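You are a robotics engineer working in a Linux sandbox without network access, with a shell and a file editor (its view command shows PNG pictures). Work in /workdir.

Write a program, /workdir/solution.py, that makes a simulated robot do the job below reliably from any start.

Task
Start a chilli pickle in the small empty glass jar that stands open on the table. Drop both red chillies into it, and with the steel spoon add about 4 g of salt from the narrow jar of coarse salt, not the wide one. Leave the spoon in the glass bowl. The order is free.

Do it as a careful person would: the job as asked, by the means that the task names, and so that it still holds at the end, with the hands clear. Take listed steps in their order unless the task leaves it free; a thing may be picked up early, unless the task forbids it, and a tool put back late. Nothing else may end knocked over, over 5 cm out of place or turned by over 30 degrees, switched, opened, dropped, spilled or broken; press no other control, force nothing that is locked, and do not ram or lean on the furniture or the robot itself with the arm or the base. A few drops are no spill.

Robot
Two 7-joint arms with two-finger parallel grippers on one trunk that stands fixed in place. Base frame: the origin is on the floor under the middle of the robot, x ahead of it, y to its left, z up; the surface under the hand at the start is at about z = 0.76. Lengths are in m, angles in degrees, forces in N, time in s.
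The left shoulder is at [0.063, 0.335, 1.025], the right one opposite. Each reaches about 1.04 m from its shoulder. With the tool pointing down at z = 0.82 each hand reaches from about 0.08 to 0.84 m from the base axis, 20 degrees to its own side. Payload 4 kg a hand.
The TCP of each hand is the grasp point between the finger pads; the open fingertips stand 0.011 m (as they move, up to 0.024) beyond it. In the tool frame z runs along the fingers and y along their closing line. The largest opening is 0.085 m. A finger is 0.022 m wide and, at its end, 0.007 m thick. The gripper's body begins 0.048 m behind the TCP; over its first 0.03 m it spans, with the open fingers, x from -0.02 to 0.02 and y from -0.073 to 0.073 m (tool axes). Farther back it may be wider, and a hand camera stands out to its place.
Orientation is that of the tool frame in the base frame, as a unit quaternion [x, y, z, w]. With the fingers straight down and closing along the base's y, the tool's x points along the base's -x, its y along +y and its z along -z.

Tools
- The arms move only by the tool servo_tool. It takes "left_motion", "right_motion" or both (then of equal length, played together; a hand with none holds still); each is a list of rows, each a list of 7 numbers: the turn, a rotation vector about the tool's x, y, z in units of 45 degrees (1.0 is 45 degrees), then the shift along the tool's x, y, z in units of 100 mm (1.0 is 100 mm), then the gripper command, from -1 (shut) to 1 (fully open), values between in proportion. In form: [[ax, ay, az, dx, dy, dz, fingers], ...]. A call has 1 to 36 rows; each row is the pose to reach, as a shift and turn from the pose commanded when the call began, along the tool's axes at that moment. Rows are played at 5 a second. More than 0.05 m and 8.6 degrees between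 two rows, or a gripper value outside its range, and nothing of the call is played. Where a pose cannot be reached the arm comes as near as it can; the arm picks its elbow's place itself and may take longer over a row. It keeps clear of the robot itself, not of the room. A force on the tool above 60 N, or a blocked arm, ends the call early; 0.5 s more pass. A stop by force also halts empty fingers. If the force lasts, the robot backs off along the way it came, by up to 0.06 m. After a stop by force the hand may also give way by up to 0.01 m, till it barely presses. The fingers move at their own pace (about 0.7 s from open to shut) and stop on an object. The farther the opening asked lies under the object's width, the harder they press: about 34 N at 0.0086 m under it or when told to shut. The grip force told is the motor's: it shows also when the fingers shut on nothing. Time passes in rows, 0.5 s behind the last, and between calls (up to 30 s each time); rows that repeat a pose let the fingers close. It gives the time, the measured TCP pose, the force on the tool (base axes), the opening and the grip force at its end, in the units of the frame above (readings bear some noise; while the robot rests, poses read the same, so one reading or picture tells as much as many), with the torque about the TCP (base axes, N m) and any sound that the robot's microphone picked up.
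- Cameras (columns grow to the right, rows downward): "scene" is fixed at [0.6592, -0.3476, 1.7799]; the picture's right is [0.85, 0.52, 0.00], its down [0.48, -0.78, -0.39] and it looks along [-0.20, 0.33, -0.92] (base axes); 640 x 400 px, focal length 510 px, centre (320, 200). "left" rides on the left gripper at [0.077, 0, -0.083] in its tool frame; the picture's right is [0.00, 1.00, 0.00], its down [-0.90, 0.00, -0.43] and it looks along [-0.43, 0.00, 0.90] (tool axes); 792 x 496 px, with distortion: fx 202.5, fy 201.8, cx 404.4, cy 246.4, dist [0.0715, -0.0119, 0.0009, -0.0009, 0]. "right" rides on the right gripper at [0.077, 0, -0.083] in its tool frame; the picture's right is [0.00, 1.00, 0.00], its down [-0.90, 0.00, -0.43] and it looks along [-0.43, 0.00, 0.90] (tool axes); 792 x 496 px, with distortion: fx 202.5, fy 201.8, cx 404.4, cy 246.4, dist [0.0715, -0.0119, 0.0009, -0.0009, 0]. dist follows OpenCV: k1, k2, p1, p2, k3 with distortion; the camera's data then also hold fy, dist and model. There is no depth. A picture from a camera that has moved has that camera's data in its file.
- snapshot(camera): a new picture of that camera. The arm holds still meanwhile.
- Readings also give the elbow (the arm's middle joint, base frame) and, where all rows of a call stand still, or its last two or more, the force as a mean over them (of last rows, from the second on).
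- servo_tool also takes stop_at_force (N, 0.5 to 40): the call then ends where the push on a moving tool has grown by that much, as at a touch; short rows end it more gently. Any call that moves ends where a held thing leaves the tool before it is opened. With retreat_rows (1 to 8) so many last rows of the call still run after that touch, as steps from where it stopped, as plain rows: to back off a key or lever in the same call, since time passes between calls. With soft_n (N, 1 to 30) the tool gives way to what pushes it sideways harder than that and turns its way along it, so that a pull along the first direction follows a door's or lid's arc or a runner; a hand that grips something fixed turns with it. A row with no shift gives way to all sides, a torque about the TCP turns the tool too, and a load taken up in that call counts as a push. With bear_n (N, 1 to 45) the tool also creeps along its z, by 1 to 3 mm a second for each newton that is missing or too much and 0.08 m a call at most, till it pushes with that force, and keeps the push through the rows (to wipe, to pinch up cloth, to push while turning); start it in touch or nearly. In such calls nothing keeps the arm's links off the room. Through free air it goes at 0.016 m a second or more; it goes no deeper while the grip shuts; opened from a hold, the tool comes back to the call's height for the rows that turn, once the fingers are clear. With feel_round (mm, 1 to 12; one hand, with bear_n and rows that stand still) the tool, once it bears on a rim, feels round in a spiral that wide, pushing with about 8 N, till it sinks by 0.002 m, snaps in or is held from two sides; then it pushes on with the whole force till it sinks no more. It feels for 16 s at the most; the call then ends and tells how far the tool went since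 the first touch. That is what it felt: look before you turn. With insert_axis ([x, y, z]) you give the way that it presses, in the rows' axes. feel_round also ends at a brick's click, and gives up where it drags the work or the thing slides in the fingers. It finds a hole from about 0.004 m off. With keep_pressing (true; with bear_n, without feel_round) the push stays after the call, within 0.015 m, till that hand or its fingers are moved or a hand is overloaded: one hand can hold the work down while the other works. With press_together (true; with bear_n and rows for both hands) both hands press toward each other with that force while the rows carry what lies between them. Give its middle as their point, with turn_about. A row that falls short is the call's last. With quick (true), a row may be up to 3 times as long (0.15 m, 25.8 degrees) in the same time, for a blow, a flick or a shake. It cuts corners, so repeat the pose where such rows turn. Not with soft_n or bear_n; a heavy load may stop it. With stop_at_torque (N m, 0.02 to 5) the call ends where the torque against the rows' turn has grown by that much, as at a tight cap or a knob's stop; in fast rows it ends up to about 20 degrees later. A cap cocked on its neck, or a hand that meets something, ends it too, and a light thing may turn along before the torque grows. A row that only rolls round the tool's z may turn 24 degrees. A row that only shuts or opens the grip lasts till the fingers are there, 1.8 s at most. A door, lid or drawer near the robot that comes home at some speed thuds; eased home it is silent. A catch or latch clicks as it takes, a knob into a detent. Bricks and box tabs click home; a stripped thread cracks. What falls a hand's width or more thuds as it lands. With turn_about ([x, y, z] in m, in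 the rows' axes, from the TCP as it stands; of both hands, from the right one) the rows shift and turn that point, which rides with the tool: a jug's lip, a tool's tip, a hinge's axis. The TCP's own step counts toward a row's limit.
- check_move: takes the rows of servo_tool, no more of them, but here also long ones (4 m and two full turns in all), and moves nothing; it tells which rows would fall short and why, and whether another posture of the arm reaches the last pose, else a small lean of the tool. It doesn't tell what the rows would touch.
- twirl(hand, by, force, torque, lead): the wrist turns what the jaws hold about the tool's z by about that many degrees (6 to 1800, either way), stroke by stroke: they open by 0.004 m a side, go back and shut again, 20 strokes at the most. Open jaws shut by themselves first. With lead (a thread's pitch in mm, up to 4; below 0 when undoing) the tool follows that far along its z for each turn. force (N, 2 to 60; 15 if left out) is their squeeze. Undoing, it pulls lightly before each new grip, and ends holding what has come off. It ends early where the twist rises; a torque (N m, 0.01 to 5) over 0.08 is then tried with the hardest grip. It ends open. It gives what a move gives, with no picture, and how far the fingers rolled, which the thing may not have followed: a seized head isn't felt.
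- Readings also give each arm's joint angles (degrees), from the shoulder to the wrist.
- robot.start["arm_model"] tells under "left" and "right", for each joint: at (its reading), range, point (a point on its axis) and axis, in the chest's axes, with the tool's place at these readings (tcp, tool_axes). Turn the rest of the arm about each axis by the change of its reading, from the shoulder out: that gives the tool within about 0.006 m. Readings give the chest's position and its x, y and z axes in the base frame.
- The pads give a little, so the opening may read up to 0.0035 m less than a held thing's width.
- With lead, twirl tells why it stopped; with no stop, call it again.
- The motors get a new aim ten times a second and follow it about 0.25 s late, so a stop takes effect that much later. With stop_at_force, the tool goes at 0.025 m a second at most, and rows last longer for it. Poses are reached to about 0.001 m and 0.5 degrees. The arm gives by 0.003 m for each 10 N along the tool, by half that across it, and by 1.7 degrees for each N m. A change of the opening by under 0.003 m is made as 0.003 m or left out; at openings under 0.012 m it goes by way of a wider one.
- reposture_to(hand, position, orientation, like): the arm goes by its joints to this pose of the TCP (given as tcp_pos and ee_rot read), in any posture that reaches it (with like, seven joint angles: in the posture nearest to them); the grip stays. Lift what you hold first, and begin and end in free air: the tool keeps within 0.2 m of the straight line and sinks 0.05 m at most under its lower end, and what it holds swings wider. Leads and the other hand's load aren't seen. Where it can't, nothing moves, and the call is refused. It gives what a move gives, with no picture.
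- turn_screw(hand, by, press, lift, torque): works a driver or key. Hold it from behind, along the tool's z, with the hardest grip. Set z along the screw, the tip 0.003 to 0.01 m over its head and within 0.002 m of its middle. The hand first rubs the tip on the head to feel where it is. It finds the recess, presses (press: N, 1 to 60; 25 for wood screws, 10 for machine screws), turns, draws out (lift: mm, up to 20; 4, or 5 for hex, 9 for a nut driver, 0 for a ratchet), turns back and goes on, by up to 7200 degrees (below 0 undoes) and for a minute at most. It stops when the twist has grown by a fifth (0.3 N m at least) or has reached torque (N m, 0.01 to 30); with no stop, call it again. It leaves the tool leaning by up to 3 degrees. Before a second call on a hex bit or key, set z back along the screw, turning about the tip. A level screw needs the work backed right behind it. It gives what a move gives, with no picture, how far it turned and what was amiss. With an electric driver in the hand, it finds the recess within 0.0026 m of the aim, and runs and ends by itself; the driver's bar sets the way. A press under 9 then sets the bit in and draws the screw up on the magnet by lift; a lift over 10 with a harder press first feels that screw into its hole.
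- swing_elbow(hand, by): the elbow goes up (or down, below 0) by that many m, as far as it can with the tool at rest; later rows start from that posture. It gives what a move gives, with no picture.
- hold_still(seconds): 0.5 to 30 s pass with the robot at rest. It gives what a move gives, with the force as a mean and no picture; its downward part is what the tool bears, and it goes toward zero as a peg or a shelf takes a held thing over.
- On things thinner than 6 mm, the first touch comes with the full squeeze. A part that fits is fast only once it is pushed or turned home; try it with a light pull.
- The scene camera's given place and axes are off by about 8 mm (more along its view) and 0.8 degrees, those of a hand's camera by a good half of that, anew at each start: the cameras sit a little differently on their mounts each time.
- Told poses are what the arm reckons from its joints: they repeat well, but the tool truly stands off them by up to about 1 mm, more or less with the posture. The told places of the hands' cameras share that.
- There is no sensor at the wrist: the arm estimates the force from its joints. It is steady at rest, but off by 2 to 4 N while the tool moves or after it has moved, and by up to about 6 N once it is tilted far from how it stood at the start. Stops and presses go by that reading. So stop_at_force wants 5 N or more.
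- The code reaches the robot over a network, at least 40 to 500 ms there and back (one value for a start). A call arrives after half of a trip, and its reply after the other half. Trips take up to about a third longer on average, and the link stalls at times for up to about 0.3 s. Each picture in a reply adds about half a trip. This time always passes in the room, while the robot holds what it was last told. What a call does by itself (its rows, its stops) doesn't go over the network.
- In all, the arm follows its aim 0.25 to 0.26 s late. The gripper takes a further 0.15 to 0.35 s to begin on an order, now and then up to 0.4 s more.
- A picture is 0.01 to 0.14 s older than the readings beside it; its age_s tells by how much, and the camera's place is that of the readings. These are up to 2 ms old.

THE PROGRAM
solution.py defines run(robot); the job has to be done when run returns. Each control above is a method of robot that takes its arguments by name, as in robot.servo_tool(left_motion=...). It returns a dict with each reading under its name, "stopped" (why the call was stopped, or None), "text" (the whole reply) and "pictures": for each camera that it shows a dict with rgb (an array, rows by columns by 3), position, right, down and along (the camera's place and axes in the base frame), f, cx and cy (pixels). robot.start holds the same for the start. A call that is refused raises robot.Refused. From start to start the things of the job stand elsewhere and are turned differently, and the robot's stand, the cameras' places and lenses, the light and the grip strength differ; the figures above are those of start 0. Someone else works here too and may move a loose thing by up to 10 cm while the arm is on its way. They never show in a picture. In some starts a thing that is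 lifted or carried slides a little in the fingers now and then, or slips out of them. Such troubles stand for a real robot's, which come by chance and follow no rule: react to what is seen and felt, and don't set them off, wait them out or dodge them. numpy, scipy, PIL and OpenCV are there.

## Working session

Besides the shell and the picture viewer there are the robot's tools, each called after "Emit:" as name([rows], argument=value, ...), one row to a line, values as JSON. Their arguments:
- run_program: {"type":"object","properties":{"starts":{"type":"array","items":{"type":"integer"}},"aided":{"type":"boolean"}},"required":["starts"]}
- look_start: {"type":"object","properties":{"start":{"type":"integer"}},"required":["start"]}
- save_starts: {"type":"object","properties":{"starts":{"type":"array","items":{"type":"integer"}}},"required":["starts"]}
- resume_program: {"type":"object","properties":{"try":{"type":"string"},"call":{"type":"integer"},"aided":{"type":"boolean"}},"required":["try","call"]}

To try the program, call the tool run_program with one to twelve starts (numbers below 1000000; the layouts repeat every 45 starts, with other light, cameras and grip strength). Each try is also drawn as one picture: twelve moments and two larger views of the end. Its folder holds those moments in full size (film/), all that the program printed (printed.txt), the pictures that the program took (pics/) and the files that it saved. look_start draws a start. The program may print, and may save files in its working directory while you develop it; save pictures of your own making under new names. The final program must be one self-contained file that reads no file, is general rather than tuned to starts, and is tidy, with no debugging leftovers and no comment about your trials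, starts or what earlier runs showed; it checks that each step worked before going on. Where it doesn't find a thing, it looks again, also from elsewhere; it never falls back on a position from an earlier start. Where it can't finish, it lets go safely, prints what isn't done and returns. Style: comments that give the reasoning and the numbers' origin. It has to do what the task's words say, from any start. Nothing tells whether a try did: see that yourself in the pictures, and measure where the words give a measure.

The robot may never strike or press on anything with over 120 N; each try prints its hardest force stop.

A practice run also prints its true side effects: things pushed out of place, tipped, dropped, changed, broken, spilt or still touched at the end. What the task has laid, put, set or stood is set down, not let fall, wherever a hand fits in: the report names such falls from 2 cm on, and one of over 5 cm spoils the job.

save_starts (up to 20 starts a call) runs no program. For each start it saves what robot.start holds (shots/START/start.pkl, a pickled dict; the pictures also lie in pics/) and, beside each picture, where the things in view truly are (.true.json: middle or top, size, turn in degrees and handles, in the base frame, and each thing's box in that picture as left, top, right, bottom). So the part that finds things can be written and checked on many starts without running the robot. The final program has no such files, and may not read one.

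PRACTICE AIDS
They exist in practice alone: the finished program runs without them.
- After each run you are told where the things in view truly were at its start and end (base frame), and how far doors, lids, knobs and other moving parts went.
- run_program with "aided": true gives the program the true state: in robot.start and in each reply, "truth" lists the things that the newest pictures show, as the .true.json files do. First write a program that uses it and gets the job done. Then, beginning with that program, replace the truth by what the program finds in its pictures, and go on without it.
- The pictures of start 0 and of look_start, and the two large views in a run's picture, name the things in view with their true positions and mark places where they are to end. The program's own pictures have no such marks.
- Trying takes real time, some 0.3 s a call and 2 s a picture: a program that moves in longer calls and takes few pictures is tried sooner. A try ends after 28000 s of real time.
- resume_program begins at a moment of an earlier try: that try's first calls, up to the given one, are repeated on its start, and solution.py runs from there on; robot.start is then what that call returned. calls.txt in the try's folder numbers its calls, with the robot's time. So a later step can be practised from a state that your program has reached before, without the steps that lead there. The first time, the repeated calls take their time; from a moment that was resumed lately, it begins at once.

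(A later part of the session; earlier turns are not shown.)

```bash
cd /workdir && cat src/40_seeing.py src/45_spoon.py src/47_jar.py
```

```text
# ---------------------------------------------------------------- finding the things

# Radius and height of the dark line that each vessel's rim draws, and the radius of its body.
RIMS = {"empty jar": (0.0344, 0.878, 0.040), "salt jar": (0.0305, 0.8835, 0.0375), "glass bowl": (0.0638, 0.8114, 0.065)}
BED = 0.797                 # height of the salt's surface in the standing jar
WORKTOP = ((0.18, -0.70), (1.25, 0.70))


def shade(picture):
    """Log brightness in the mix of colours in which the cloth's red and white nearly cancel,
    so that what darkens the cloth stands out."""
    return np.log(picture.rgb.astype(np.float32) + 8) @ np.float32([3.0, -1.4, -0.6])


def slid(image, rows, columns):
    """Each cell gets the value that lies so many cells on."""
    return cv2.warpAffine(image, np.float32([[1, 0, columns], [0, 1, rows]]), image.shape[::-1],
                          flags=cv2.INTER_LINEAR | cv2.WARP_INVERSE_MAP)


def ring_votes(picture, grid, radius, z):
    """For a ring round each cell: the share of it that shows as a thin dark line (0 to 1), and
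    the weight of that finding, which grows with sharpness and with how much of the ring is in view."""
    points = grid.points(z)
    pixel = picture.grain(points)
    weight = (picture.shows(points) * np.minimum(1, 0.0017 / pixel) ** 2).astype(np.float32)
    flat = blur(picture.sample(blur(shade(picture), 0.5), points), 0.0011 / grid.step)
    scale = (0.002 / grid.step) ** 2
    xx, yy, xy = (cv2.Sobel(flat, cv2.CV_32F, a, b, scale=scale / 4) for a, b in ((0, 2), (2, 0), (1, 1)))
    votes, total = np.zeros((2,) + grid.shape, np.float32)
    for c, s, _ in circle((0, 0, 0), 1, n=48).astype(np.float32):
        across = c * c * xx + 2 * c * s * xy + s * s * yy
        along = xx + yy - across
        dark = np.clip((across - np.abs(along)) / 0.08, -0.5, 1)       # clipped, so a strong edge counts no more
        votes += slid(dark * weight, c * radius / grid.step, s * radius / grid.step)
        total += slid(weight, c * radius / grid.step, s * radius / grid.step)
    return votes / 48, total / 48


def ring_score(pictures, grid, name):
    """Mean over the pictures; a ring at another height shows in one of them at the most."""
    votes, total = np.sum([ring_votes(p, grid, *RIMS[name][:2]) for p in pictures], 0)
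    return votes / (total + 0.25)


def find_vessel(pictures, name, grid, apart=()):
    """The best place for that vessel's rim within the grid, and its score: about 0.5 for the real
    one, under 0.25 for chance. The salt jar must also show its white salt."""
    score = ring_score(pictures, grid, name)
    points = grid.points(BED)
    if name == "salt jar":
        white = np.clip((0.5 - fused(pictures, [redness(p) for p in pictures], points)) / 0.3, 0, 1)
        score *= 0.4 + 0.6 * blur(white, 0.01 / grid.step)
    for other in apart:
        score[np.linalg.norm(points[..., :2] - other[:2], axis=-1) < 0.06] = 0
    cell, best = peak(score)
    return grid.at(cell, RIMS[name][1]), best


def redness(picture):
    """How much redder than grey each pixel is, in units of the cloth's range in this picture:
    0 for its palest threads, 1 for its reddest. That takes out the camera's colour cast."""
    red = np.log(picture.rgb.astype(np.float32) + 8) @ np.float32([1, -1, 0])
    points = Grid((0.25, -0.45), (1.1, 0.4), 0.005).points(TABLE)
    cloth = picture.sample(red, points)[picture.shows(points)]
    cloth = cloth[cloth > 0.02] if np.sum(cloth > 0.02) > 500 else np.array([0.1, 0.75])
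    pale, deep = np.percentile(cloth, [8, 88])
    return (red - pale) / (deep - pale)


def fused(pictures, images, points):
    """Mean of the pictures' values at these points, with the sharper ones counting more."""
    weights = [p.shows(points) * (0.002 / p.grain(points)) ** 3 for p in pictures]
    values = [p.sample(image, points) for p, image in zip(pictures, images)]
    return np.float32(np.sum(np.multiply(weights, values), 0) / (sum(weights) + 1e-6))


def find_chillies(pictures, grid):
    """Red pods, reddest first: about 70 by 9 mm and twice as red as the cloth, which the dark spike
    of red pepper is not. Each comes as points along its middle line, from the green stalk to the tip."""
    points = grid.points(TABLE + 0.006)
    red = blur(fused(pictures, [redness(p) for p in pictures], points), 0.001 / grid.step)
    parts = ndimage.label(cv2.morphologyEx(np.uint8(red > 1.55), cv2.MORPH_CLOSE, np.ones((3, 3))))[0]
    pods = []
    for k in 1 + np.flatnonzero(np.bincount(parts.ravel())[1:] * grid.step ** 2 > 0.00015):
        body, strength = points[parts == k], np.percentile(red[parts == k], 80)
        centre = body.mean(0)
        axis = np.linalg.svd(body - centre, full_matrices=False)[2][0]
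        side = np.cross(UP, axis)
        s, t = (body - centre) @ axis, (body - centre) @ side
        bend = np.polyfit(s, t, 2)
        length, width = np.ptp(s), 3.5 * np.std(t - np.polyval(bend, s))
        along = np.concatenate([s.min() - [0.012, 0.008], np.linspace(s.min(), s.max(), 9), s.max() + [0.008, 0.012]])
        middle = centre + np.outer(along, axis) + np.outer(np.polyval(bend, along), side)
        beyond = ndimage.map_coordinates(red, grid.cell(middle[[0, 1, -2, -1]]).T, order=1)
        if DEBUG and 0.035 < length < 0.1 and width < 0.02: print('   cand', centre.round(3), 'len %.3f w %.4f str %.2f skew %.4f' % (length, width, strength, s.min() + s.max()), beyond.round(2))
        if 0.048 < length < 0.09 and width < 0.015 and strength > 1.95:
            pods.append((strength, middle[2:-2][::1 if beyond[:2].sum() < beyond[2:].sum() else -1]))
    return [middle for _, middle in sorted(pods, key=lambda pod: -pod[0])]
DEBUG=True


# The spoon's frame: origin at the handle's end, z along the handle, x toward the hollow side.
# Rows: distance from the end, half width, height over the handle's plane.
SPOON = np.array([[0, 0, 0], [2, 3, 0], [5, 4.5, 0], [10, 5.7, 0], [18, 6.5, 0], [35, 6.5, 0], [70, 5.8, 0], [85, 4.2, 0],
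                  [98, 3, -1.5], [108, 4, -4], [115, 10, -4], [125, 16, -4], [138, 18.5, -4], [152, 16, -4], [163, 10, -4],
                  [168, 0, -4]]) / 1000
SPOON_SLOPE = 24.4          # of the handle, when the spoon leans on the glass bowl's rim
SPOON_OVERHANG = 0.0585     # how far the handle then sticks out beyond that rim


def spoon_outline(first, last):
    """Points on the edge of that stretch of the spoon, and the directions out of it."""
    ring = np.vstack([SPOON[:, ::-1], (SPOON[:, ::-1] * [1, -1, 1])[::-1]])
    run = np.concatenate([[0], np.cumsum(np.linalg.norm(np.diff(ring, axis=0), axis=1))])
    at = np.arange(0.001, run[-1], 0.0035)
    edge, ahead = (np.column_stack([np.interp(at + d, run, c) for c in ring.T]) for d in (0, 0.001))
    out = np.cross(ahead - edge, [1, 0, 0])
    keep = (first <= edge[:, 2]) & (edge[:, 2] <= last)
    return edge[keep], (out / np.linalg.norm(out, axis=1, keepdims=True))[keep]


def steel_features(picture):
    """Redness, log brightness, and whether the gripper is in the way."""
    return np.dstack([blur(redness(picture), 0.6), blur(np.log(picture.rgb[..., 0].astype(np.float32) + 8), 0.6),
                      picture.free().astype(np.float32)])


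def outline_score(pictures, features, poses, outline, spread=0.0):
    """How well a steel shape fits at each pose, up to 1: grey inside, and either redder outside or
    a step in brightness. Steel mirrors the room, so it may be the darker or the lighter side."""
    edge, out = outline
    score, count = np.zeros((2, len(poses)))
    for p, feature in zip(pictures, features):
        reach = max(spread, 1.1 * np.linalg.norm(poses[0, :3, 3] - p.eye) / p.focal[0])
        inner, outer = (p.sample(feature, (edge + d * out) @ poses[:, :3, :3].transpose(0, 2, 1) + poses[:, None, :3, 3])
                        for d in (-min(reach, 0.003), reach))
        seen = (inner[..., 2] * outer[..., 2] > 0.99) * min(1, 0.002 / reach + spread / 0.004)
        grey = np.clip((0.55 - inner[..., 0]) / 0.4, 0, 1)
        step = np.tanh((outer[..., 0] - inner[..., 0]) / 0.4) + np.tanh(np.abs(outer[..., 1] - inner[..., 1]) / 0.5)
        score += np.mean(seen * grey * step / 2, 1)
        count += np.mean(seen, 1)
    return score / (count + 0.15)


def climb(score, start, spread, rounds=6, tries=160):
    """Best parameters near start, by sampling ever closer round the best ones so far."""
    random = np.random.default_rng(0)
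    best, spread = np.array(start, float), np.array(spread, float)
    for _ in range(rounds):
        trials = np.vstack([best, best + spread * random.standard_normal((tries, len(best)))])
        top = trials[np.argsort(-score(trials))[:tries // 12]]
        best, spread = top[:4].mean(0), 0.3 * spread + 0.8 * top.std(0)
    return best, float(score(best[None])[0])


def spoon_poses(x):
    """Poses from rows of: the handle's end (3), the azimuth it points to, its slope."""
    turns = Rotation.from_euler("ZY", np.column_stack([x[:, 3] + 180, x[:, 4]]), degrees=True).as_matrix()
    poses = np.tile(np.eye(4), (len(x), 1, 1))
    poses[:, :3, :3], poses[:, :3, 3] = turns @ axes([1, 0, 0], UP), x[:, :3]
    return poses


def leaning(bowl, x):
    """Poses of a spoon that leans in the bowl, from rows of: the azimuth where it lies on the rim,
    its skew from that radius, how far it sticks out, its slope, its lift off the rim."""
    radius = RIMS["glass bowl"][0]
    rim = np.array([bowl[0], bowl[1], 0.8157]) + radius * heading(x[:, 0], 0 * x[:, 0]).T + np.outer(x[:, 4], UP)
    end = rim + x[:, 2:3] * heading(x[:, 0] + x[:, 1], -x[:, 3]).T
    return spoon_poses(np.column_stack([end, x[:, 0] + x[:, 1], x[:, 3]]))


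def find_leaning_spoon(pictures, bowl):
    features = [steel_features(p) for p in pictures]
    handle, whole = spoon_outline(0, 0.075), spoon_outline(0, 0.125)
    guesses = np.array(list(itertools.product(range(0, 360, 3), range(-30, 31, 5), (0.05, 0.06, 0.07), [SPOON_SLOPE], [0])))
    guess = guesses[np.argmax(outline_score(pictures, features, leaning(bowl, guesses), handle, 0.003))]
    usual, range_of = np.array([SPOON_OVERHANG, SPOON_SLOPE, 0]), np.array([0.02, 3, 0.002])

    def score(x):
        return (outline_score(pictures, features, leaning(bowl, x), whole)
                - 0.01 * np.sum(((x[:, 2:] - usual) / range_of) ** 2, 1))

    best, fit = climb(score, guess, [1.5, 3, 0.005, 1, 0.0007])
    if DEBUG: print('   spoon', best.round(4), round(fit, 2))
    return leaning(bowl, best[None])[0], fit


def held_spoon_poses(x):
    """Poses in the tool frame from rows of: the handle's end (3), pitch and yaw. The flat pads
    leave the spoon free to slide and pitch, and little else."""
    poses = np.tile(np.eye(4), (len(x), 1, 1))
    poses[:, :3, :3], poses[:, :3, 3] = Rotation.from_euler("YX", x[:, 3:], degrees=True).as_matrix(), x[:, :3]
    return poses


def fit_held_spoon(pictures, tools, guess):
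    """The spoon's pose in the hand, from pictures that have the tool at these poses. The handle's
    end lies between the fingers, where the outline cannot be told from them, so it counts alone."""
    features = [steel_features(p) for p in pictures]
    outline = spoon_outline(0.05, 1)
    usual = np.array([*guess[:3, 3], np.degrees(np.arctan2(guess[0, 2], guess[2, 2])), 0])

    def score(x, spread=0.0):
        fits = [outline_score([p], [f], T @ held_spoon_poses(x), outline, spread) for p, f, T in zip(pictures, features, tools)]
        return np.mean(fits, 0) - 0.005 * np.sum(((x - usual) / [0.003, 0.001, 0.004, 8, 1]) ** 2, 1)

    trials = usual + np.array([[0, 0, z, pitch, 0] for z in (-0.006, 0, 0.006) for pitch in np.arange(-20, 20.1, 0.5)])
    best, fit = climb(score, trials[np.argmax(score(trials, 0.002))], [0.0015, 0.0005, 0.003, 1, 0.4])
    if DEBUG: print('   held spoon', best.round(4), round(fit, 2))
    return held_spoon_poses(best[None])[0], fit


# The salt jar's frame: origin in the middle of its mouth, z up its axis, x away from the hand.
JAR_HEIGHT = 0.1225
# Seen from the hand that holds it, the glass draws dark lines along the rim, the far side of the
# neck's foot and the near side of the shoulder. Rows: radius, depth under the rim, from and to (degrees).
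JAR_LINES = ((0.0303, 0, -180, 180), (0.029, 0.0145, -80, 80), (0.0362, 0.027, 125, 235))
JAR_RIM_EDGES = ((0.0313, 0, -180, 180), (0.028, 0, -180, 180))


def held_jar_poses(x):
    """Poses in the tool frame from rows of: the mouth (3) and the axis' lean back toward the hand."""
    poses = np.tile(np.eye(4), (len(x), 1, 1))
    poses[:, :3, :3] = Rotation.from_euler("Y", x[:, 3], degrees=True).as_matrix() @ axes([1, 0, 0], [0, 0, 1])
    poses[:, :3, 3] = x[:, :3]
    return poses


def fit_held_jar(picture, guess):
    """The jar's pose in the hand, from that hand's own picture, and how well it fits (up to 1)."""
    grey = np.log(picture.rgb.astype(np.float32).mean(2) + 10)
    dark = np.tanh((blur(grey, 6) - blur(grey, 1.8)) / 0.25)
    slope = np.dstack([cv2.Sobel(blur(grey, 1), cv2.CV_32F, a, b, scale=1 / 8) for a, b in ((1, 0), (0, 1))])

    def arcs(x, rows, ahead=0.0):
        points = np.array([r * heading(np.linspace(a, b, 48) + ahead, np.zeros(48)).T - d * UP for r, d, a, b in rows])
        poses = (picture.tool @ held_jar_poses(x))[:, None]
        return points @ poses[..., :3, :3].swapaxes(-1, -2) + poses[..., None, :3, 3]

    def lines(x):
        return picture.sample(dark, arcs(x, JAR_LINES)).mean((1, 2))

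    def edges(x):
        points = arcs(x, JAR_RIM_EDGES)
        run = picture.project(arcs(x, JAR_RIM_EDGES, 1.0)) - picture.project(points)
        run /= np.linalg.norm(run, axis=-1, keepdims=True)
        g = picture.sample(slope, points)
        across, along = np.abs(g[..., 0] * run[..., 1] - g[..., 1] * run[..., 0]), np.abs(np.sum(g * run, -1))
        return np.tanh((across - 2 * along) / 0.12).mean((1, 2))

    # A jar that slides turns about the pads, which lie at the TCP, and moves along its axis or out of them.
    lean = np.degrees(np.arctan2(-guess[2, 2], guess[0, 2]))
    trials = np.array([[*turn([0, 1, 0], more) @ (guess[:3, 3] + up * guess[:3, 2] + out * guess[:3, 0]), lean + more]
                       for more in np.arange(-16, 16.1, 1) for up in np.arange(-0.022, 0.0101, 0.001)
                       for out in np.arange(-0.006, 0.0061, 0.002)])
    starts, rough = [[*guess[:3, 3], lean]], lines(trials)
    for _ in range(6):
        starts.append(trials[np.argmax(rough)])
        rough[np.all(np.abs(trials - starts[-1]) < [0.0015, 1, 0.0015, 2.5], 1)] = -1

    def score(x):
        return (edges(x) + lines(x)) / 2

    fits = [climb(score, start, [0.0007, 0.0007, 0.0007, 1.2], tries=120) for start in starts]
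    fits = [climb(score, start, [0.0005, 0.0003, 0.0005, 1.0], tries=120) for start, _ in fits]
    best, fit = max(fits, key=lambda found: found[1])
    if DEBUG: print('   held jar', best.round(4), round(fit, 2), [round(f, 2) for _, f in fits])
    return held_jar_poses(best[None])[0], fit
```

```bash
cd /workdir && cat src/60_job.py exp/e10.py dev/mock.py dev/devlib.py dev/build.sh; cat /tmp/t.py
```

```text
# ---------------------------------------------------------------- the job

SPOON_TIP = np.array([-0.004, 0, 0.168])
SPOON_BOWL = np.array([-0.004, 0, 0.140])
JAR_TILT = 75               # the salt heaps at about 45 degrees, so it gathers at the low wall and stays in
# Where the hands look from: position, azimuth and dip of the tool. The camera looks 25 degrees lower.
VIEWS = (("left", (0.48, 0.27, 1.04), -8, 56), ("right", (0.46, -0.22, 1.04), 15, 56),
         ("right", (0.68, -0.17, 1.02), 20, 42), ("left", (0.78, 0.25, 1.02), -12, 42))
MORE_VIEWS = (("left", (0.72, 0.45, 1.04), 20, 42), ("right", (0.70, -0.45, 1.04), -15, 42),
              ("right", (0.55, -0.10, 1.06), 35, 65), ("left", (0.55, 0.10, 1.06), -35, 65))
REST = {"left": pose((0.52, 0.33, 1.05), axes(heading(0, 50), UP)), "right": pose((0.50, -0.30, 1.05), axes(heading(10, 40), UP))}


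class Slipped(Exception):
    """A thing has left the fingers, or was never between them."""


def back(T, distance):
    return shifted(T, -distance * T[:3, 2])


def spoon_at(point, place, azimuth, dip, roll=0.0):
    """Pose of the spoon with that point of it at that place."""
    R = axes(heading(azimuth, dip), UP) @ turn([0, 0, 1], roll)
    return pose(place - R @ point, R)


def spoon_in_jar(jar, depth, low, slant, roll=0.0):
    """Pose of the spoon in the tilted jar: its tip so deep under the rim and so far from the axis
    toward the low wall, its handle steeper than the axis by slant."""
    axis = jar[:3, 2]
    down = -unit(UP - axis * axis[2])
    return spoon_at(SPOON_TIP, jar[:3, 3] - depth * axis + low * down, azimuth_of(-axis), dip_of(-axis) + slant, roll)


class Job(Hands):
    def __init__(self, robot):
        super().__init__(robot)
        self.pictures = [self.picture(h, robot.start) for h in HANDS]
        self.places = {}                        # middle of each vessel's rim
        self.held = {h: None for h in HANDS}
        self.in_hand = {}                       # pose of the held thing in the tool frame
        self.width = {}                         # opening that the fingers read on it

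    # -- moving with things in the hands

    def go(self, hand, *poses, **options):
        arrived = self.move(hand, *poses, **options)
        self.feel(hand, arrived)
        if not arrived:
            raise GiveUp("the %s hand was stopped (%s)" % (hand, self.now["stopped"]))

    def go_best(self, hand, options, **more):
        try:
            index = self.reach(hand, options, **more)
        except GiveUp:
            self.feel(hand, False)
            raise
        self.feel(hand, True)
        return index

    def feel(self, hand, arrived):
        """Fingers that have lost their thing shut further."""
        if self.held[hand] and not arrived:
            self.now = self.robot.hold_still(seconds=1.0)
        for h in HANDS:
            if self.held[h] and self.opening(h) < 0.6 * self.width[h]:
                name, self.held[h], self.load[h] = self.held[h], None, []
                raise Slipped("the %s slipped out of the %s hand" % (name, h))

    def grasp(self, hand, name, widths, in_hand, balls):
        """Shuts the fingers; balls (x, y, z, radius) give the thing's bulk in its own frame."""
        width = self.fingers(hand, 0.0)
        if not widths[0] <= width <= widths[1]:
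            self.fingers(hand, min(0.085, widths[1] + 0.02))
            self.go(hand, shifted(back(self.aim[hand], 0.06), 0.02 * UP))
            raise Slipped("the %s hand did not get hold of the %s" % (hand, name))
        self.held[hand], self.width[hand], self.in_hand[hand] = name, width, in_hand
        self.load[hand] = [(*carry(in_hand, ball[:3]), ball[3]) for ball in balls]

    def release(self, hand, opening):
        self.held[hand], self.load[hand] = None, []
        self.fingers(hand, opening)

    def holding(self, hand, thing):
        """The tool pose that has the held thing at this pose."""
        return thing @ inverse(self.in_hand[hand])

    def rest(self, hand):
        self.go_best(hand, [(0, [REST[hand]])], opening=None if self.held[hand] else 0.085)

    # -- looking

    def look_from(self, hand, position, azimuth, dip):
        self.go_best(hand, [(0, [pose(position, axes(heading(azimuth, dip), UP))])])
        return self.picture(hand)

    def note(self, name, place):
        self.places[name] = place
        self.room.glass[name] = (place[0], place[1], RIMS[name][2], RIMS[name][1] + 0.001)
        self.room.clear(place, RIMS[name][2] + 0.03)

    def survey(self):
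        """Looks over the table, sets the cameras right and finds the three vessels."""
        for views in (VIEWS, MORE_VIEWS):
            self.pictures += [self.look_from(*view) for view in views]
            calibrate(self.pictures[-8:], self.mounts)
            self.room.survey(self.pictures)
            for name in ("salt jar", "glass bowl", "empty jar"):
                others = [place for other, place in self.places.items() if other != name]
                place, score = find_vessel(self.pictures, name, Grid(*WORKTOP, 0.002), others)
                if DEBUG: print(name, place.round(4), round(score, 2))
                if score > 0.27:
                    self.note(name, place)
            if len(self.places) == 3:
                return

    def still_there(self, name, picture):
        """Checks a vessel's place in a new picture, and makes it more exact."""
        place, score = find_vessel([picture], name, Grid.around(self.places[name], 0.012, 0.001))
        if DEBUG: print('   check', name, (place - self.places[name]).round(4), round(score, 2))
        if score > 0.22:
            self.note(name, place)
        return score > 0.22

    def find_again(self, name, hand):
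        """A vessel is not where it was: it may have been moved by up to 0.1 m."""
        last, shoulder = self.places[name], self.arms[hand].shoulder
        toward = azimuth_of(last - shoulder)
        pictures = []
        self.go(hand, shifted(back(self.aim[hand], 0.03), UP * max(0, 1.0 - self.aim[hand][2, 3])))
        for turned, reach in ((-15, 0.15), (20, 0.15), (-35, 0.3), (40, 0.3)):
            options = [(abs(d - 0.16) * 20 + abs(turned - t) / 20,
                        [pose(last - d * heading(toward + t) + 0.16 * UP, axes(heading(toward + t, 35), UP))])
                       for d in (0.16, 0.22, 0.3) for t in (turned, turned / 2)]
            self.go_best(hand, options)
            pictures.append(self.picture(hand))
            others = [place for other, place in self.places.items() if other != name]
            place, score = find_vessel(pictures, name, Grid.around(last, reach, 0.0015), others)
            if DEBUG: print('   again', name, place.round(4), round(score, 2))
            if len(pictures) > 1 and score > 0.27:
                return self.note(name, place)
        raise GiveUp("the %s is not to be seen" % name)

    def come_to(self, hand, name, options_for, **more):
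        """Goes to the first pose of the best option for that vessel, and from there makes sure that it
        has not been moved meanwhile. Returns that option's poses for its exact place, and the picture."""
        for _ in range(4):
            index = self.go_best(hand, options_for(self.places[name]), **more)
            picture = self.picture(hand)
            if self.still_there(name, picture):
                return options_for(self.places[name])[index][1], picture
            self.find_again(name, hand)
        raise GiveUp("the %s does not stay in its place" % name)

    # -- the spoon

    SPOON_BALLS = [(0, 0, 0.07, 0.008), (0, 0, 0.1, 0.008), (-0.002, 0, 0.13, 0.016), (-0.002, 0, 0.153, 0.016)]

    def from_behind(self, spoon):
        """The right hand takes the handle's last 40 mm, in line with it; it keeps 15 mm from the bowl's rim."""
        grip = spoon @ pose((0, 0, 0.017))
        return [shifted(back(grip, 0.075), 0.02 * UP), back(grip, 0.05), grip, shifted(back(grip, 0.01), 0.09 * UP)]

    def see_spoon(self, pictures):
        spoon, fit = find_leaning_spoon(pictures, self.places["glass bowl"])
        if fit < 0.25:
            raise GiveUp("the spoon is not to be seen in the glass bowl")
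        for along in (0, 0.03):
            self.room.clear(carry(spoon, (0, 0, along)), 0.035)
        return spoon

    def turn_spoon(self, spoon, turns):
        """The left hand pinches the handle from above and turns the spoon round in its bowl by one
        of these (penalty, degrees). Returns the spoon's new pose."""
        bowl = self.places["glass bowl"]

        def keys(spoon, by, dip, side, swing):
            outward = azimuth_of(-spoon[:3, 2])
            z = heading(outward, dip)
            grip = pose(carry(spoon, (0, 0, 0.029)) - 0.014 * z, axes(z, side * heading(outward, dip - 90)))
            steps = np.linspace(0, by, 1 + int(np.ceil(abs(by) / swing)))
            arc = [swung(shifted(grip, 0.012 * UP), bowl, UP, step) for step in steps]
            return [back(grip, 0.07), grip, *arc, shifted(arc[-1], -0.0115 * UP), shifted(back(arc[-1], 0.05), 0.04 * UP)]

        ways = [(penalty + abs(dip - 70) / 10 + (side < 0), (by, dip, side))
                for penalty, by in turns for dip in (50, 60, 70, 85) for side in (1, -1)]
        index = self.go_best("left", [(p, keys(spoon, *way, 30)) for p, way in ways], opening=0.036, skip=("glass bowl",))
        picture = self.picture("left")
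        if not self.still_there("glass bowl", picture):
            self.find_again("glass bowl", "left")
            return self.see_spoon([self.picture("left")])
        bowl, spoon = self.places["glass bowl"], self.see_spoon([picture])
        _, grip, *arc, down, away = keys(spoon, *ways[index][1], 7.5)
        self.go("left", back(grip, 0.025), grip, step=0.015)
        self.grasp("left", "spoon", (0.009, 0.016), inverse(grip) @ spoon, [])
        self.go("left", arc[0], step=0.006)
        self.go("left", *arc[1:], swing=8)
        self.go("left", down, step=0.004)
        self.release("left", 0.036)
        self.go("left", away)
        return self.see_spoon([self.picture("left")])

    def take_spoon(self, spoon):
        """The scoop needs the spoon in line with the right hand. Where its handle points away from
        that hand, the left one turns it first."""
        for _ in range(5):
            bowl = self.places["glass bowl"]
            now = azimuth_of(-spoon[:3, 2])
            off = wrap(azimuth_of(self.arms["right"].shoulder - bowl) - now)
            turns = [0] + [wrap(off + more) for more in range(-45, 46, 15)]
            options = [(abs(wrap(by - off)) / 15, self.from_behind(swung(spoon, bowl, UP, by))) for by in turns]
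            ranked = self.rank("right", options, 0.036, ("glass bowl", "left"))
            if not ranked:
                raise GiveUp("the right hand cannot get at the spoon")
            costs = {turns[index]: cost for cost, index, _ in ranked[::-1]}
            if costs.get(0, np.inf) > ranked[0][0] + 8:
                good = sorted(costs, key=costs.get)[:3]
                whole = [(costs[by] + abs(by + more) / 90, by + more) for by in good for more in (0, -360 * np.sign(by))]
                partly = [(30, part * by) for _, by in whole[:2] for part in (0.35, 0.6)]
                spoon = self.turn_spoon(spoon, whole + partly)
                self.rest("left")
                continue
            self.go_best("right", [(0, self.from_behind(spoon))], opening=0.036, skip=("glass bowl",))
            picture = self.picture("right")
            if not self.still_there("glass bowl", picture):
                self.find_again("glass bowl", "right")
                spoon = self.see_spoon([self.picture("right")])
                continue
            spoon = self.see_spoon([picture])
            _, near, grip, up = self.from_behind(spoon)
            self.go("right", near, grip, step=0.015)
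            self.grasp("right", "spoon", (0.009, 0.016), inverse(grip) @ spoon, self.SPOON_BALLS)
            self.go("right", up, step=0.02)
            return self.rest("right")
        raise GiveUp("the spoon could not be taken")

    def see_held_spoon(self):
        picture = self.picture("right")
        seen, fit = fit_held_spoon([picture], [picture.tool], self.in_hand["right"])
        if fit > 0.2:
            self.in_hand["right"] = seen

    def lay_spoon_down(self):
        """Leans the spoon in the glass bowl, 1 mm over where it will rest."""
        self.see_held_spoon()

        def options(bowl):
            toward = azimuth_of(self.arms["right"].shoulder - bowl)
            rests = leaning(bowl, np.array([[toward + more, 0, SPOON_OVERHANG, SPOON_SLOPE, 0.001] for more in range(-45, 46, 15)]))
            grips = [self.holding("right", rest) for rest in rests]
            return [(abs(k - 3), [shifted(back(grip, 0.01), 0.09 * UP), shifted(grip, 0.015 * UP), grip, back(grip, 0.05),
                                  shifted(back(grip, 0.07), 0.08 * UP)]) for k, grip in enumerate(grips)]

        (_, near, grip, *away), _ = self.come_to("right", "glass bowl", options, skip=("glass bowl",))
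        self.go("right", near, step=0.02)
        self.go("right", grip, step=0.005)
        self.release("right", 0.036)
        self.go("right", *away, step=0.025)

    # -- the salt jar

    def take_salt_jar(self):
        """From the side and low down, near its centre of mass, where the 3.5 N of its weight cannot
        turn it between the pads. The palm stays just clear of the glass."""
        def options(rim):
            toward = azimuth_of(rim - self.arms["left"].shoulder)
            found = []
            for more, dip, rise in itertools.product(range(-60, 61, 12), (20, 26), (0.0, 0.05)):
                short = 0.002 if dip == 20 else 0.0055
                grip = pose([*rim[:2], TABLE + 0.052] - short * heading(toward + more), axes(heading(toward + more, dip), UP))
                found.append((abs(more) / 25 + (dip - 20) / 3 + rise * 10,
                              [shifted(back(grip, 0.095), (0.015 + rise) * UP), shifted(back(grip, 0.05), rise / 2 * UP),
                               grip, shifted(grip, 0.13 * UP)]))
            return found

        (_, near, grip, up), _ = self.come_to("left", "salt jar", options, opening=0.085, skip=("salt jar",))
        self.go("left", near, grip, step=0.015)
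        self.home = pose([*self.places["salt jar"][:2], TABLE + JAR_HEIGHT], axes(UP, grip[:3, 2]))
        self.grasp("left", "salt jar", (0.069, 0.079), inverse(grip) @ self.home, [(0, 0, -0.085, 0.04), (0, 0, -0.03, 0.04)])
        del self.room.glass["salt jar"]
        self.go("left", up, step=0.02)

    def see_held_jar(self):
        picture = self.picture("left")
        seen, fit = fit_held_jar(picture, self.in_hand["left"])
        if fit > 0.4:
            self.in_hand["left"] = seen
        return picture

    def put_salt_jar_back(self):
        """To the place and the turn that it had. It is lowered till the table takes it."""
        high = shifted(self.home, 0.14 * UP)
        self.go_best("left", [(0, [self.holding("left", high)])], steady=True)
        self.go("left", self.holding("left", shifted(self.home, 0.025 * UP)), step=0.025)
        self.see_held_jar()
        self.go("left", self.holding("left", shifted(self.home, 0.006 * UP)), step=0.008)
        self.move("left", self.holding("left", shifted(self.home, -0.002 * UP)), step=0.002, stop_at_force=8)
        self.release("left", 0.085)
        self.note("salt jar", self.home[:3, 3])
        here = self.aim["left"]
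        self.go("left", back(here, 0.05), shifted(back(here, 0.095), 0.065 * UP), step=0.02)

    # -- the salt

    def stations(self):
        """Places to hold the tilted jar, as (penalty, upright pose, tilted pose). It tilts toward the
        right hand, and the left one ends half above it, so that its camera sees into the spoon."""
        found = []
        for x, y, more in itertools.product((0.58, 0.66, 0.74), (0.08, 0.16, 0.24), (-15, 0, 15)):
            middle = np.array([x, y, 0.985])
            forward = azimuth_of(middle - self.arms["left"].shoulder) + more
            upright = pose(middle + 0.06 * UP, axes(UP, heading(forward)))
            tilted = swung(upright, middle, heading(forward), JAR_TILT)
            found.append((0, upright, swung(tilted, middle, tilted[:3, 2], -JAR_ROLL)))
        return found

    def scoop_keys(self, jar, depth):
        keys = ((-0.03, 0, 0), (0, 0, 5), (0.045, 0.016, 15), (0.058, 0.0295, 15), (depth, 0.0295, 15),
                (depth - 0.002, 0.012, 0), (0.07, -0.004, -10), (0.025, 0.003, -10), (-0.03, 0.003, -12))
        return [self.holding("right", spoon_in_jar(jar, *key)) for key in keys]

    def choose_station(self):
        stations = self.stations()
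        costs = np.zeros(len(stations))
        for hand, options in (
                ("left", [(p, [self.holding("left", upright), self.holding("left", tilted)]) for p, upright, tilted in stations]),
                ("right", [(0, self.scoop_keys(tilted, 0.08)) for _, _, tilted in stations])):
            arm = self.arms[hand]
            paths = [route([self.aim[hand]] + keys, 0.04, 10) for _, keys in options]
            costs += self.costs(hand, *arm.follow(np.tile(self.joints(hand), (len(paths), 1)), paths), self.opening(hand), HANDS)
        if DEBUG: print('   stations', np.sort(costs)[:6].round(1), stations[np.argmin(costs)][1][:3, 3].round(2), round(azimuth_of(stations[np.argmin(costs)][1][:3, 0])))
        if costs.min() >= 100:
            raise GiveUp("the two hands have no place to work together")
        return stations[np.argmin(costs)][1:]

    def dump_options(self, rim):
        """The spoon comes level over the mouth, dips its bowl into it and rolls over."""
        found = []
        toward = azimuth_of(rim - self.arms["right"].shoulder)
        for more, roll in itertools.product(range(-45, 46, 15), (-110, 110)):
            keys = [spoon_at(SPOON_BOWL, rim + rise * UP, toward + more, dip, share * roll)
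                    for rise, dip, share in ((0.04, 5, 0), (0.018, 5, 0), (0.006, 20, 0), (-0.006, 35, 0.15), (-0.006, 35, 0.55),
                                             (-0.006, 35, 1), (0.04, 35, 1))]
            found.append((abs(more) / 25, [self.holding("right", key) for key in keys]))
        return found


JAR_ROLL = 50

def status(J, tag):
    print(tag, J.now['time_s'], *[np.round(J.now[h + '_joint angles']).astype(int).tolist() for h in HANDS], J.opening('left'), J.opening('right'))

def run(robot):
    np.set_printoptions(suppress=True)
    J = Job(robot)
    J.survey(); status(J, 'survey')
    spoon = J.see_spoon(J.pictures)
    J.take_spoon(spoon); status(J, 'spoon')
    J.see_held_spoon()
    J.take_salt_jar(); status(J, 'jar')
    J.see_held_jar()
    upright, tilted = J.choose_station()
    for k, depth in enumerate(DEPTHS):
        J.go('left', J.holding('left', upright), J.holding('left', tilted), swing=6); status(J, 'tilted')
        J.go('right', J.scoop_keys(tilted, 0.08)[0])
        J.see_held_jar(); J.see_held_spoon()
        jar = J.tool('left') @ J.in_hand['left']
        keys = J.scoop_keys(jar, depth)
        J.go('right', J.holding('right', spoon_in_jar(jar, 0.025, 0.003, -10)), step=0.015); J.picture('left')
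        J.go('right', *keys[2:4], step=0.01, swing=4)
        J.go('right', *keys[4:7], step=0.005, swing=4)
        J.go('right', keys[7], step=0.01); J.picture('left'); status(J, 'scooped')
        J.go('right', J.holding('right', spoon_in_jar(jar, 0.015, 0.008, -10)), step=0.01); J.picture('left')
        J.go('right', keys[8], step=0.015); J.picture('right')
        J.go('left', J.holding('left', upright), swing=6)
        J.go_best('left', [(0, [J.holding('left', pose((0.62, 0.42, 1.04), axes(UP, heading(5))))])], steady=True)
        if k == 0:
            keys, _ = J.come_to('right', 'empty jar', J.dump_options, skip=('empty jar',), steady=True, step=0.025, swing=5)
        else:
            keys = J.dump_options(np.array([*SPILL, 0.80]))[6][1]
            J.go('right', keys[0], step=0.025, swing=5)
        J.go('right', *keys[1:-1], step=0.008, swing=7); status(J, 'dumped')
        J.go('right', keys[-1], step=0.02)
        if k == 0:
            rim = J.places['empty jar']
            toward = azimuth_of(keys[-1][:3, 2]); roll = -90 if keys[-1][2, 1] * -1 < 0 else 90
            opts = []
            for dip in (30, 38):
                for roll in (-90, 90):
                    R = axes(heading(toward, dip), UP) @ turn([0, 0, 1], roll)
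                    opts.append((abs(dip - 38) / 8, [pose([*rim[:2], 1.0] - R @ [0.077, 0, -0.083], R)]))
            J.go_best('right', opts, steady=True); J.picture('right'); status(J, 'count')
        J.rest('right')
    J.put_salt_jar_back(); status(J, 'back')
    for place, z in ((J.places['empty jar'], 0.915), (SPILL, 0.86)):
        toward = azimuth_of(place[:2] - J.arms['left'].shoulder[:2])
        opts = [(abs(m) / 20 + abs(dip - 55) / 10, [pose([*place[:2], z + 0.11] - R @ [0.077, 0, -0.083], R)]) for m in (-30, 0, 30) for dip in (40, 55) for R in [axes(heading(toward + m, dip), UP)]]
        J.go_best('left', opts); J.picture('left')
    J.rest('left')
    J.lay_spoon_down(); status(J, 'laid')
    J.see_spoon([J.picture('right')])
    r = robot.snapshot(camera='scene')
    print([t for t in r.get('truth', []) if t['name'] in ('empty jar', 'salt jar', 'spoon')], r['text'][:600])
DEPTHS = (0.080, 0.076)
SPILL = np.array([0.62, -0.12])
class MockRobot:
    """kinematics only; pictures come from a survey run, perception is patched by mockjob()"""
    class Refused(Exception): pass
    def __init__(s,n):
        s.start=pickle.load(open(f'/workdir/shots/{n}/start.pkl','rb')); s.now=dict(s.start); s.t=0; s.n=n
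        s.arms={h:Arm(s.start,h) for h in HANDS}; s.q={h:np.radians(s.start[h+'_joint angles']) for h in HANDS}
        s.cmd={h:s.arms[h].forward(s.q[h])[0] for h in HANDS}; s.log=[]; s.block={h:0 for h in HANDS}; s.reposes=0; s.pics=0; s.now['stopped']=None
    def read(s):
        for h in HANDS:
            T=s.arms[h].forward(s.q[h])[0]; s.now[h+'_tcp_pos']=T[:3,3]; s.now[h+'_ee_rot']=Rotation.from_matrix(T[:3,:3]).as_quat(); s.now[h+'_joint angles']=np.degrees(s.q[h])
        s.now['time_s']=round(s.t,1); return dict(s.now)
    def snapshot(s,camera): s.t+=.4; s.pics+=1; return dict(s.start,text='')
    def hold_still(s,seconds): s.t+=seconds; return s.read()
    def servo_tool(s,**k):
        for h in HANDS:
            if h+'_motion' in k:
                rows=k[h+'_motion']; assert 1<=len(rows)<=36
                P=[s.cmd[h]@pose(np.array(r[3:6])*.1,Rotation.from_rotvec(np.array(r[:3])*np.pi/4).as_matrix()) for r in rows]
                for A,B in zip([s.cmd[h]]+P,P):
                    d,a=gap(A,B); assert d<=0.05 and a<=8.6,(d,a)
                qs,e=s.arms[h].follow(s.q[h][None],[route([s.cmd[h]]+P,0.02,4)]); s.q[h]=qs[0,-1]; s.cmd[h]=P[-1]
                if e.max()>0.003: print('   MOCK short',h,e.max(),np.degrees(s.q[h]).round()); s.cmd[h]=s.arms[h].forward(s.q[h])[0]
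                s.now[h+'_gripper_width']=max(s.block[h],(rows[-1][6]+1)*0.0425); s.t+=len(rows)*.2+.9
        return s.read()
    def reposture_to(s,hand,position,orientation,like):
        T=pose(position,Rotation.from_quat(orientation).as_matrix()); q=s.arms[hand].approach(np.radians(like)[None],T[None],10)[0][0]
        s.t+=1+np.degrees(abs(q-s.q[hand]).max())/20; s.q[hand]=q; s.cmd[hand]=T; s.reposes+=1; return s.read()
def _survey(self):
    n=self.robot.n
    for v in VIEWS: self.look_from(*v)
    self.room.heights[:]=TABLE; P=self.room.grid.points(0)[...,:2]; T=truth(n)
    for t in T:
        if t['name'] not in RIMS and t['name'] not in('spoon','chilli') and t['foot_top_z'][1]>0.775 and max(t['size'][:2])<0.3:
            m=np.linalg.norm(P-t['centre'][:2],axis=-1)<min(t['size'][:2])/2+0.01; self.room.heights[m]=np.maximum(self.room.heights[m],min(0.885,t['foot_top_z'][1]+0.015))
    b=tfind(n,'glass bowl')[0]; R=turn(UP,b['yaw']+90); bc=np.array(b['centre'])
    for off,r,top in(((.192,.287),.068,.885),((-.148,.007),.045,.82),((-.098,.247),.08,.80),((.07,.27),.04,.83)):
        self.room.heights[np.linalg.norm(P-(bc+R@[*off,0])[:2],axis=-1)<r]=top
    for name in RIMS: self.note(name,np.array([*tfind(n,name)[0]['centre'][:2],RIMS[name][1]]))
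    self.robot.spoon=leaning(self.places['glass bowl'],np.array([[b['yaw']+90+6.7,6.5,.0585,24.4,0]]))[0]
def _grasp(self,hand,name,widths,in_hand,balls):
    self.robot.block[hand]=sum(widths)/2; _g(self,hand,name,widths,in_hand,balls)
def _release(self,hand,opening):
    if self.held[hand]=='spoon': self.robot.spoon=self.tool(hand)@self.in_hand[hand]
    self.robot.block[hand]=0; _r(self,hand,opening)
_g,_r=Job.grasp,Job.release
Job.survey=_survey; Job.grasp=_grasp; Job.release=_release
Job.still_there=lambda s,n,p:True
Job.see_spoon=lambda s,p:s.robot.spoon
Job.see_held_spoon=lambda s:s.picture('right'); Job.see_held_jar=lambda s:s.picture('left')
import glob,json,os,sys,time,pickle
def loadsrc(upto='99'):
    src=''.join(open(f).read() for f in sorted(glob.glob('/workdir/src/*.py')) if os.path.basename(f)[:2]<=upto)
    open('/tmp/_all.py','w').write(src)
    return compile(src,'/tmp/_all.py','exec')
exec(loadsrc())
def new_mounts(): return {n:np.zeros(6) for n in('left','right','scene')}
def loadpic(f,mounts,opening=0.085):
    d=json.load(open(f[:-4]+'.json')); d['rgb']=cv2.imread(f)[:,:,::-1].copy(); n=f[:-4].split('_')[-1]
    p=Picture(d,mounts[n],n); p.opening=opening; p.file=f; return p
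def draw(im,p,pts,col=(0,255,0),sc=1,off=(0,0)):
    for u,v in (p.project(pts)-off+0.5)*sc-0.5:
        if abs(u)<1e4 and abs(v)<1e4: cv2.circle(im,(int(round(u)),int(round(v))),1,col,-1)
def zoom(p,box,sc): 
    x0,y0,x1,y1=box; return cv2.resize(p.rgb[y0:y1,x0:x1],None,fx=sc,fy=sc,interpolation=cv2.INTER_CUBIC)
def tile(ims,cols):
    ims=[np.dstack([i]*3) if i.ndim==2 else i for i in ims]
    H=max(i.shape[0] for i in ims); W=max(i.shape[1] for i in ims)
    ims=[cv2.copyMakeBorder(np.ascontiguousarray(i),0,H-i.shape[0],0,W-i.shape[1],0) for i in ims]
    while len(ims)%cols: ims.append(np.zeros_like(ims[0]))
    return np.vstack([np.hstack(ims[i:i+cols]) for i in range(0,len(ims),cols)])
def save(im,f='/workdir/view/a.png'): cv2.imwrite(f,np.clip(im,0,255).astype(np.uint8)[:,:,::-1])
def truth(s):
    th={}
    for c in ['scene','left','right']:
        for t in json.load(open(f'/workdir/shots/{s}/pics/000_{c}.true.json'))['things']:
            th.setdefault((t['name'],tuple(t['centre'])),t)
    return list(th.values())
def tfind(s,name): return [t for t in truth(s) if t['name']==name]
def survey(s,run='009'):
    f=f'/workdir/dev/cache_{run}_{s}.pkl'; m=new_mounts()
    pics=[loadpic(x,m) for x in sorted(glob.glob(f'/workdir/runs/{run}_start{s}/pics/*.png')) if 'scene' not in x][:6]
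    if os.path.exists(f):
        for k,v in pickle.load(open(f,'rb')).items(): m[k][:]=v
    else:
        t=time.time(); n=calibrate(pics,m); print('cal',s,n,round(time.time()-t,1)); pickle.dump(m,open(f,'wb'))
    return pics
#!/bin/bash
# build.sh [exp file] : solution.py = src/*.py + experiment
cd /workdir; cat src/*.py $1 > solution.py; python3 -m py_compile solution.py && wc -l solution.py
exec(open('/workdir/dev/devlib.py').read()); exec(open('/workdir/dev/mock.py').read()); exec(open('/workdir/exp/e10.py').read())
import traceback
for n in map(int,sys.argv[1:]):
    r=MockRobot(n); t=time.time(); print('== start',n)
    try: run(r)
    except GiveUp as e: print('GIVEUP',e, traceback.extract_tb(e.__traceback__)[1].lineno,[f.name for f in traceback.extract_tb(e.__traceback__)])
    print('reposes',r.reposes,'pics',r.pics,'cpu',round(time.time()-t,1))
```

```bash
cd /workdir && python3 /tmp/t.py 1 6 2>&1 | tail -50
```

```text
== start 1
survey 16.2 [-1, 32, -7, 87, -12, 13, 19] [2, 23, -12, 104, -16, 6, 24] 0.085 0.085
spoon 50.2 [-2, -1, -1, 122, -1, 20, 1] [40, -8, 39, 135, -48, 4, 58] 0.085 0.0125
jar 59.2 [3, 44, -1, 108, 1, -42, 1] [40, -8, 39, 135, -48, 4, 58] 0.07400000000000001 0.0125
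   stations [4.  4.4 4.7 5.2 5.2 5.6] [0.66 0.08 1.04] -23
tilted 64.7 [22, 28, -7, 94, 36, 24, 45] [40, -8, 39, 135, -48, 4, 58] 0.07400000000000001 0.0125
scooped 78.6 [22, 28, -7, 94, 36, 24, 45] [128, -86, 95, 116, -16, 3, 105] 0.07400000000000001 0.0125
dumped 97.6 [-11, 31, 4, 138, 11, -60, -4] [147, -91, 72, 115, -59, -66, 25] 0.07400000000000001 0.0125
count 104.2 [-11, 31, 4, 138, 11, -60, -4] [169, -97, 55, 71, -59, -69, -101] 0.07400000000000001 0.0125
tilted 123.7 [21, 29, -8, 94, 36, 24, 45] [57, -12, 52, 135, 46, 4, -36] 0.07400000000000001 0.0125
scooped 137.4 [21, 29, -8, 94, 36, 24, 45] [129, -77, 104, 116, 104, -14, -19] 0.07400000000000001 0.0125
   MOCK short right 0.047944311991259266 [ 151. -106.  138.  145.   42. -110.   82.]
GIVEUP the right hand was stopped (None) 33 ['<module>', 'run', 'go']
reposes 0 pics 24 cpu 1.9
== start 6
survey 16.6 [-2, 32, -9, 87, -7, 13, 15] [5, 23, -8, 104, -30, 7, 37] 0.085 0.085
spoon 49.0 [-2, -1, -2, 122, -1, 20, 1] [45, -9, 43, 135, -36, 3, 46] 0.085 0.0125
jar 58.8 [12, 61, -1, 64, 1, -15, 0] [45, -9, 43, 135, -36, 3, 46] 0.07400000000000001 0.0125
   stations [3.8 4.  4.2 4.4 4.5 4.5] [0.66 0.08 1.04] -23
tilted 64.7 [20, 29, -9, 94, 38, 25, 43] [45, -9, 43, 135, -36, 3, 46] 0.07400000000000001 0.0125
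scooped 78.6 [20, 29, -9, 94, 38, 25, 43] [128, -87, 94, 116, 0, 4, 89] 0.07400000000000001 0.0125
dumped 98.2 [-9, 31, 7, 138, 12, -60, -6] [165, -103, 57, 110, -38, -94, 20] 0.07400000000000001 0.0125
GIVEUP the right hand did not get through 44 ['<module>', 'run', 'go_best', 'reach']
reposes 0 pics 17 cpu 1.6
```

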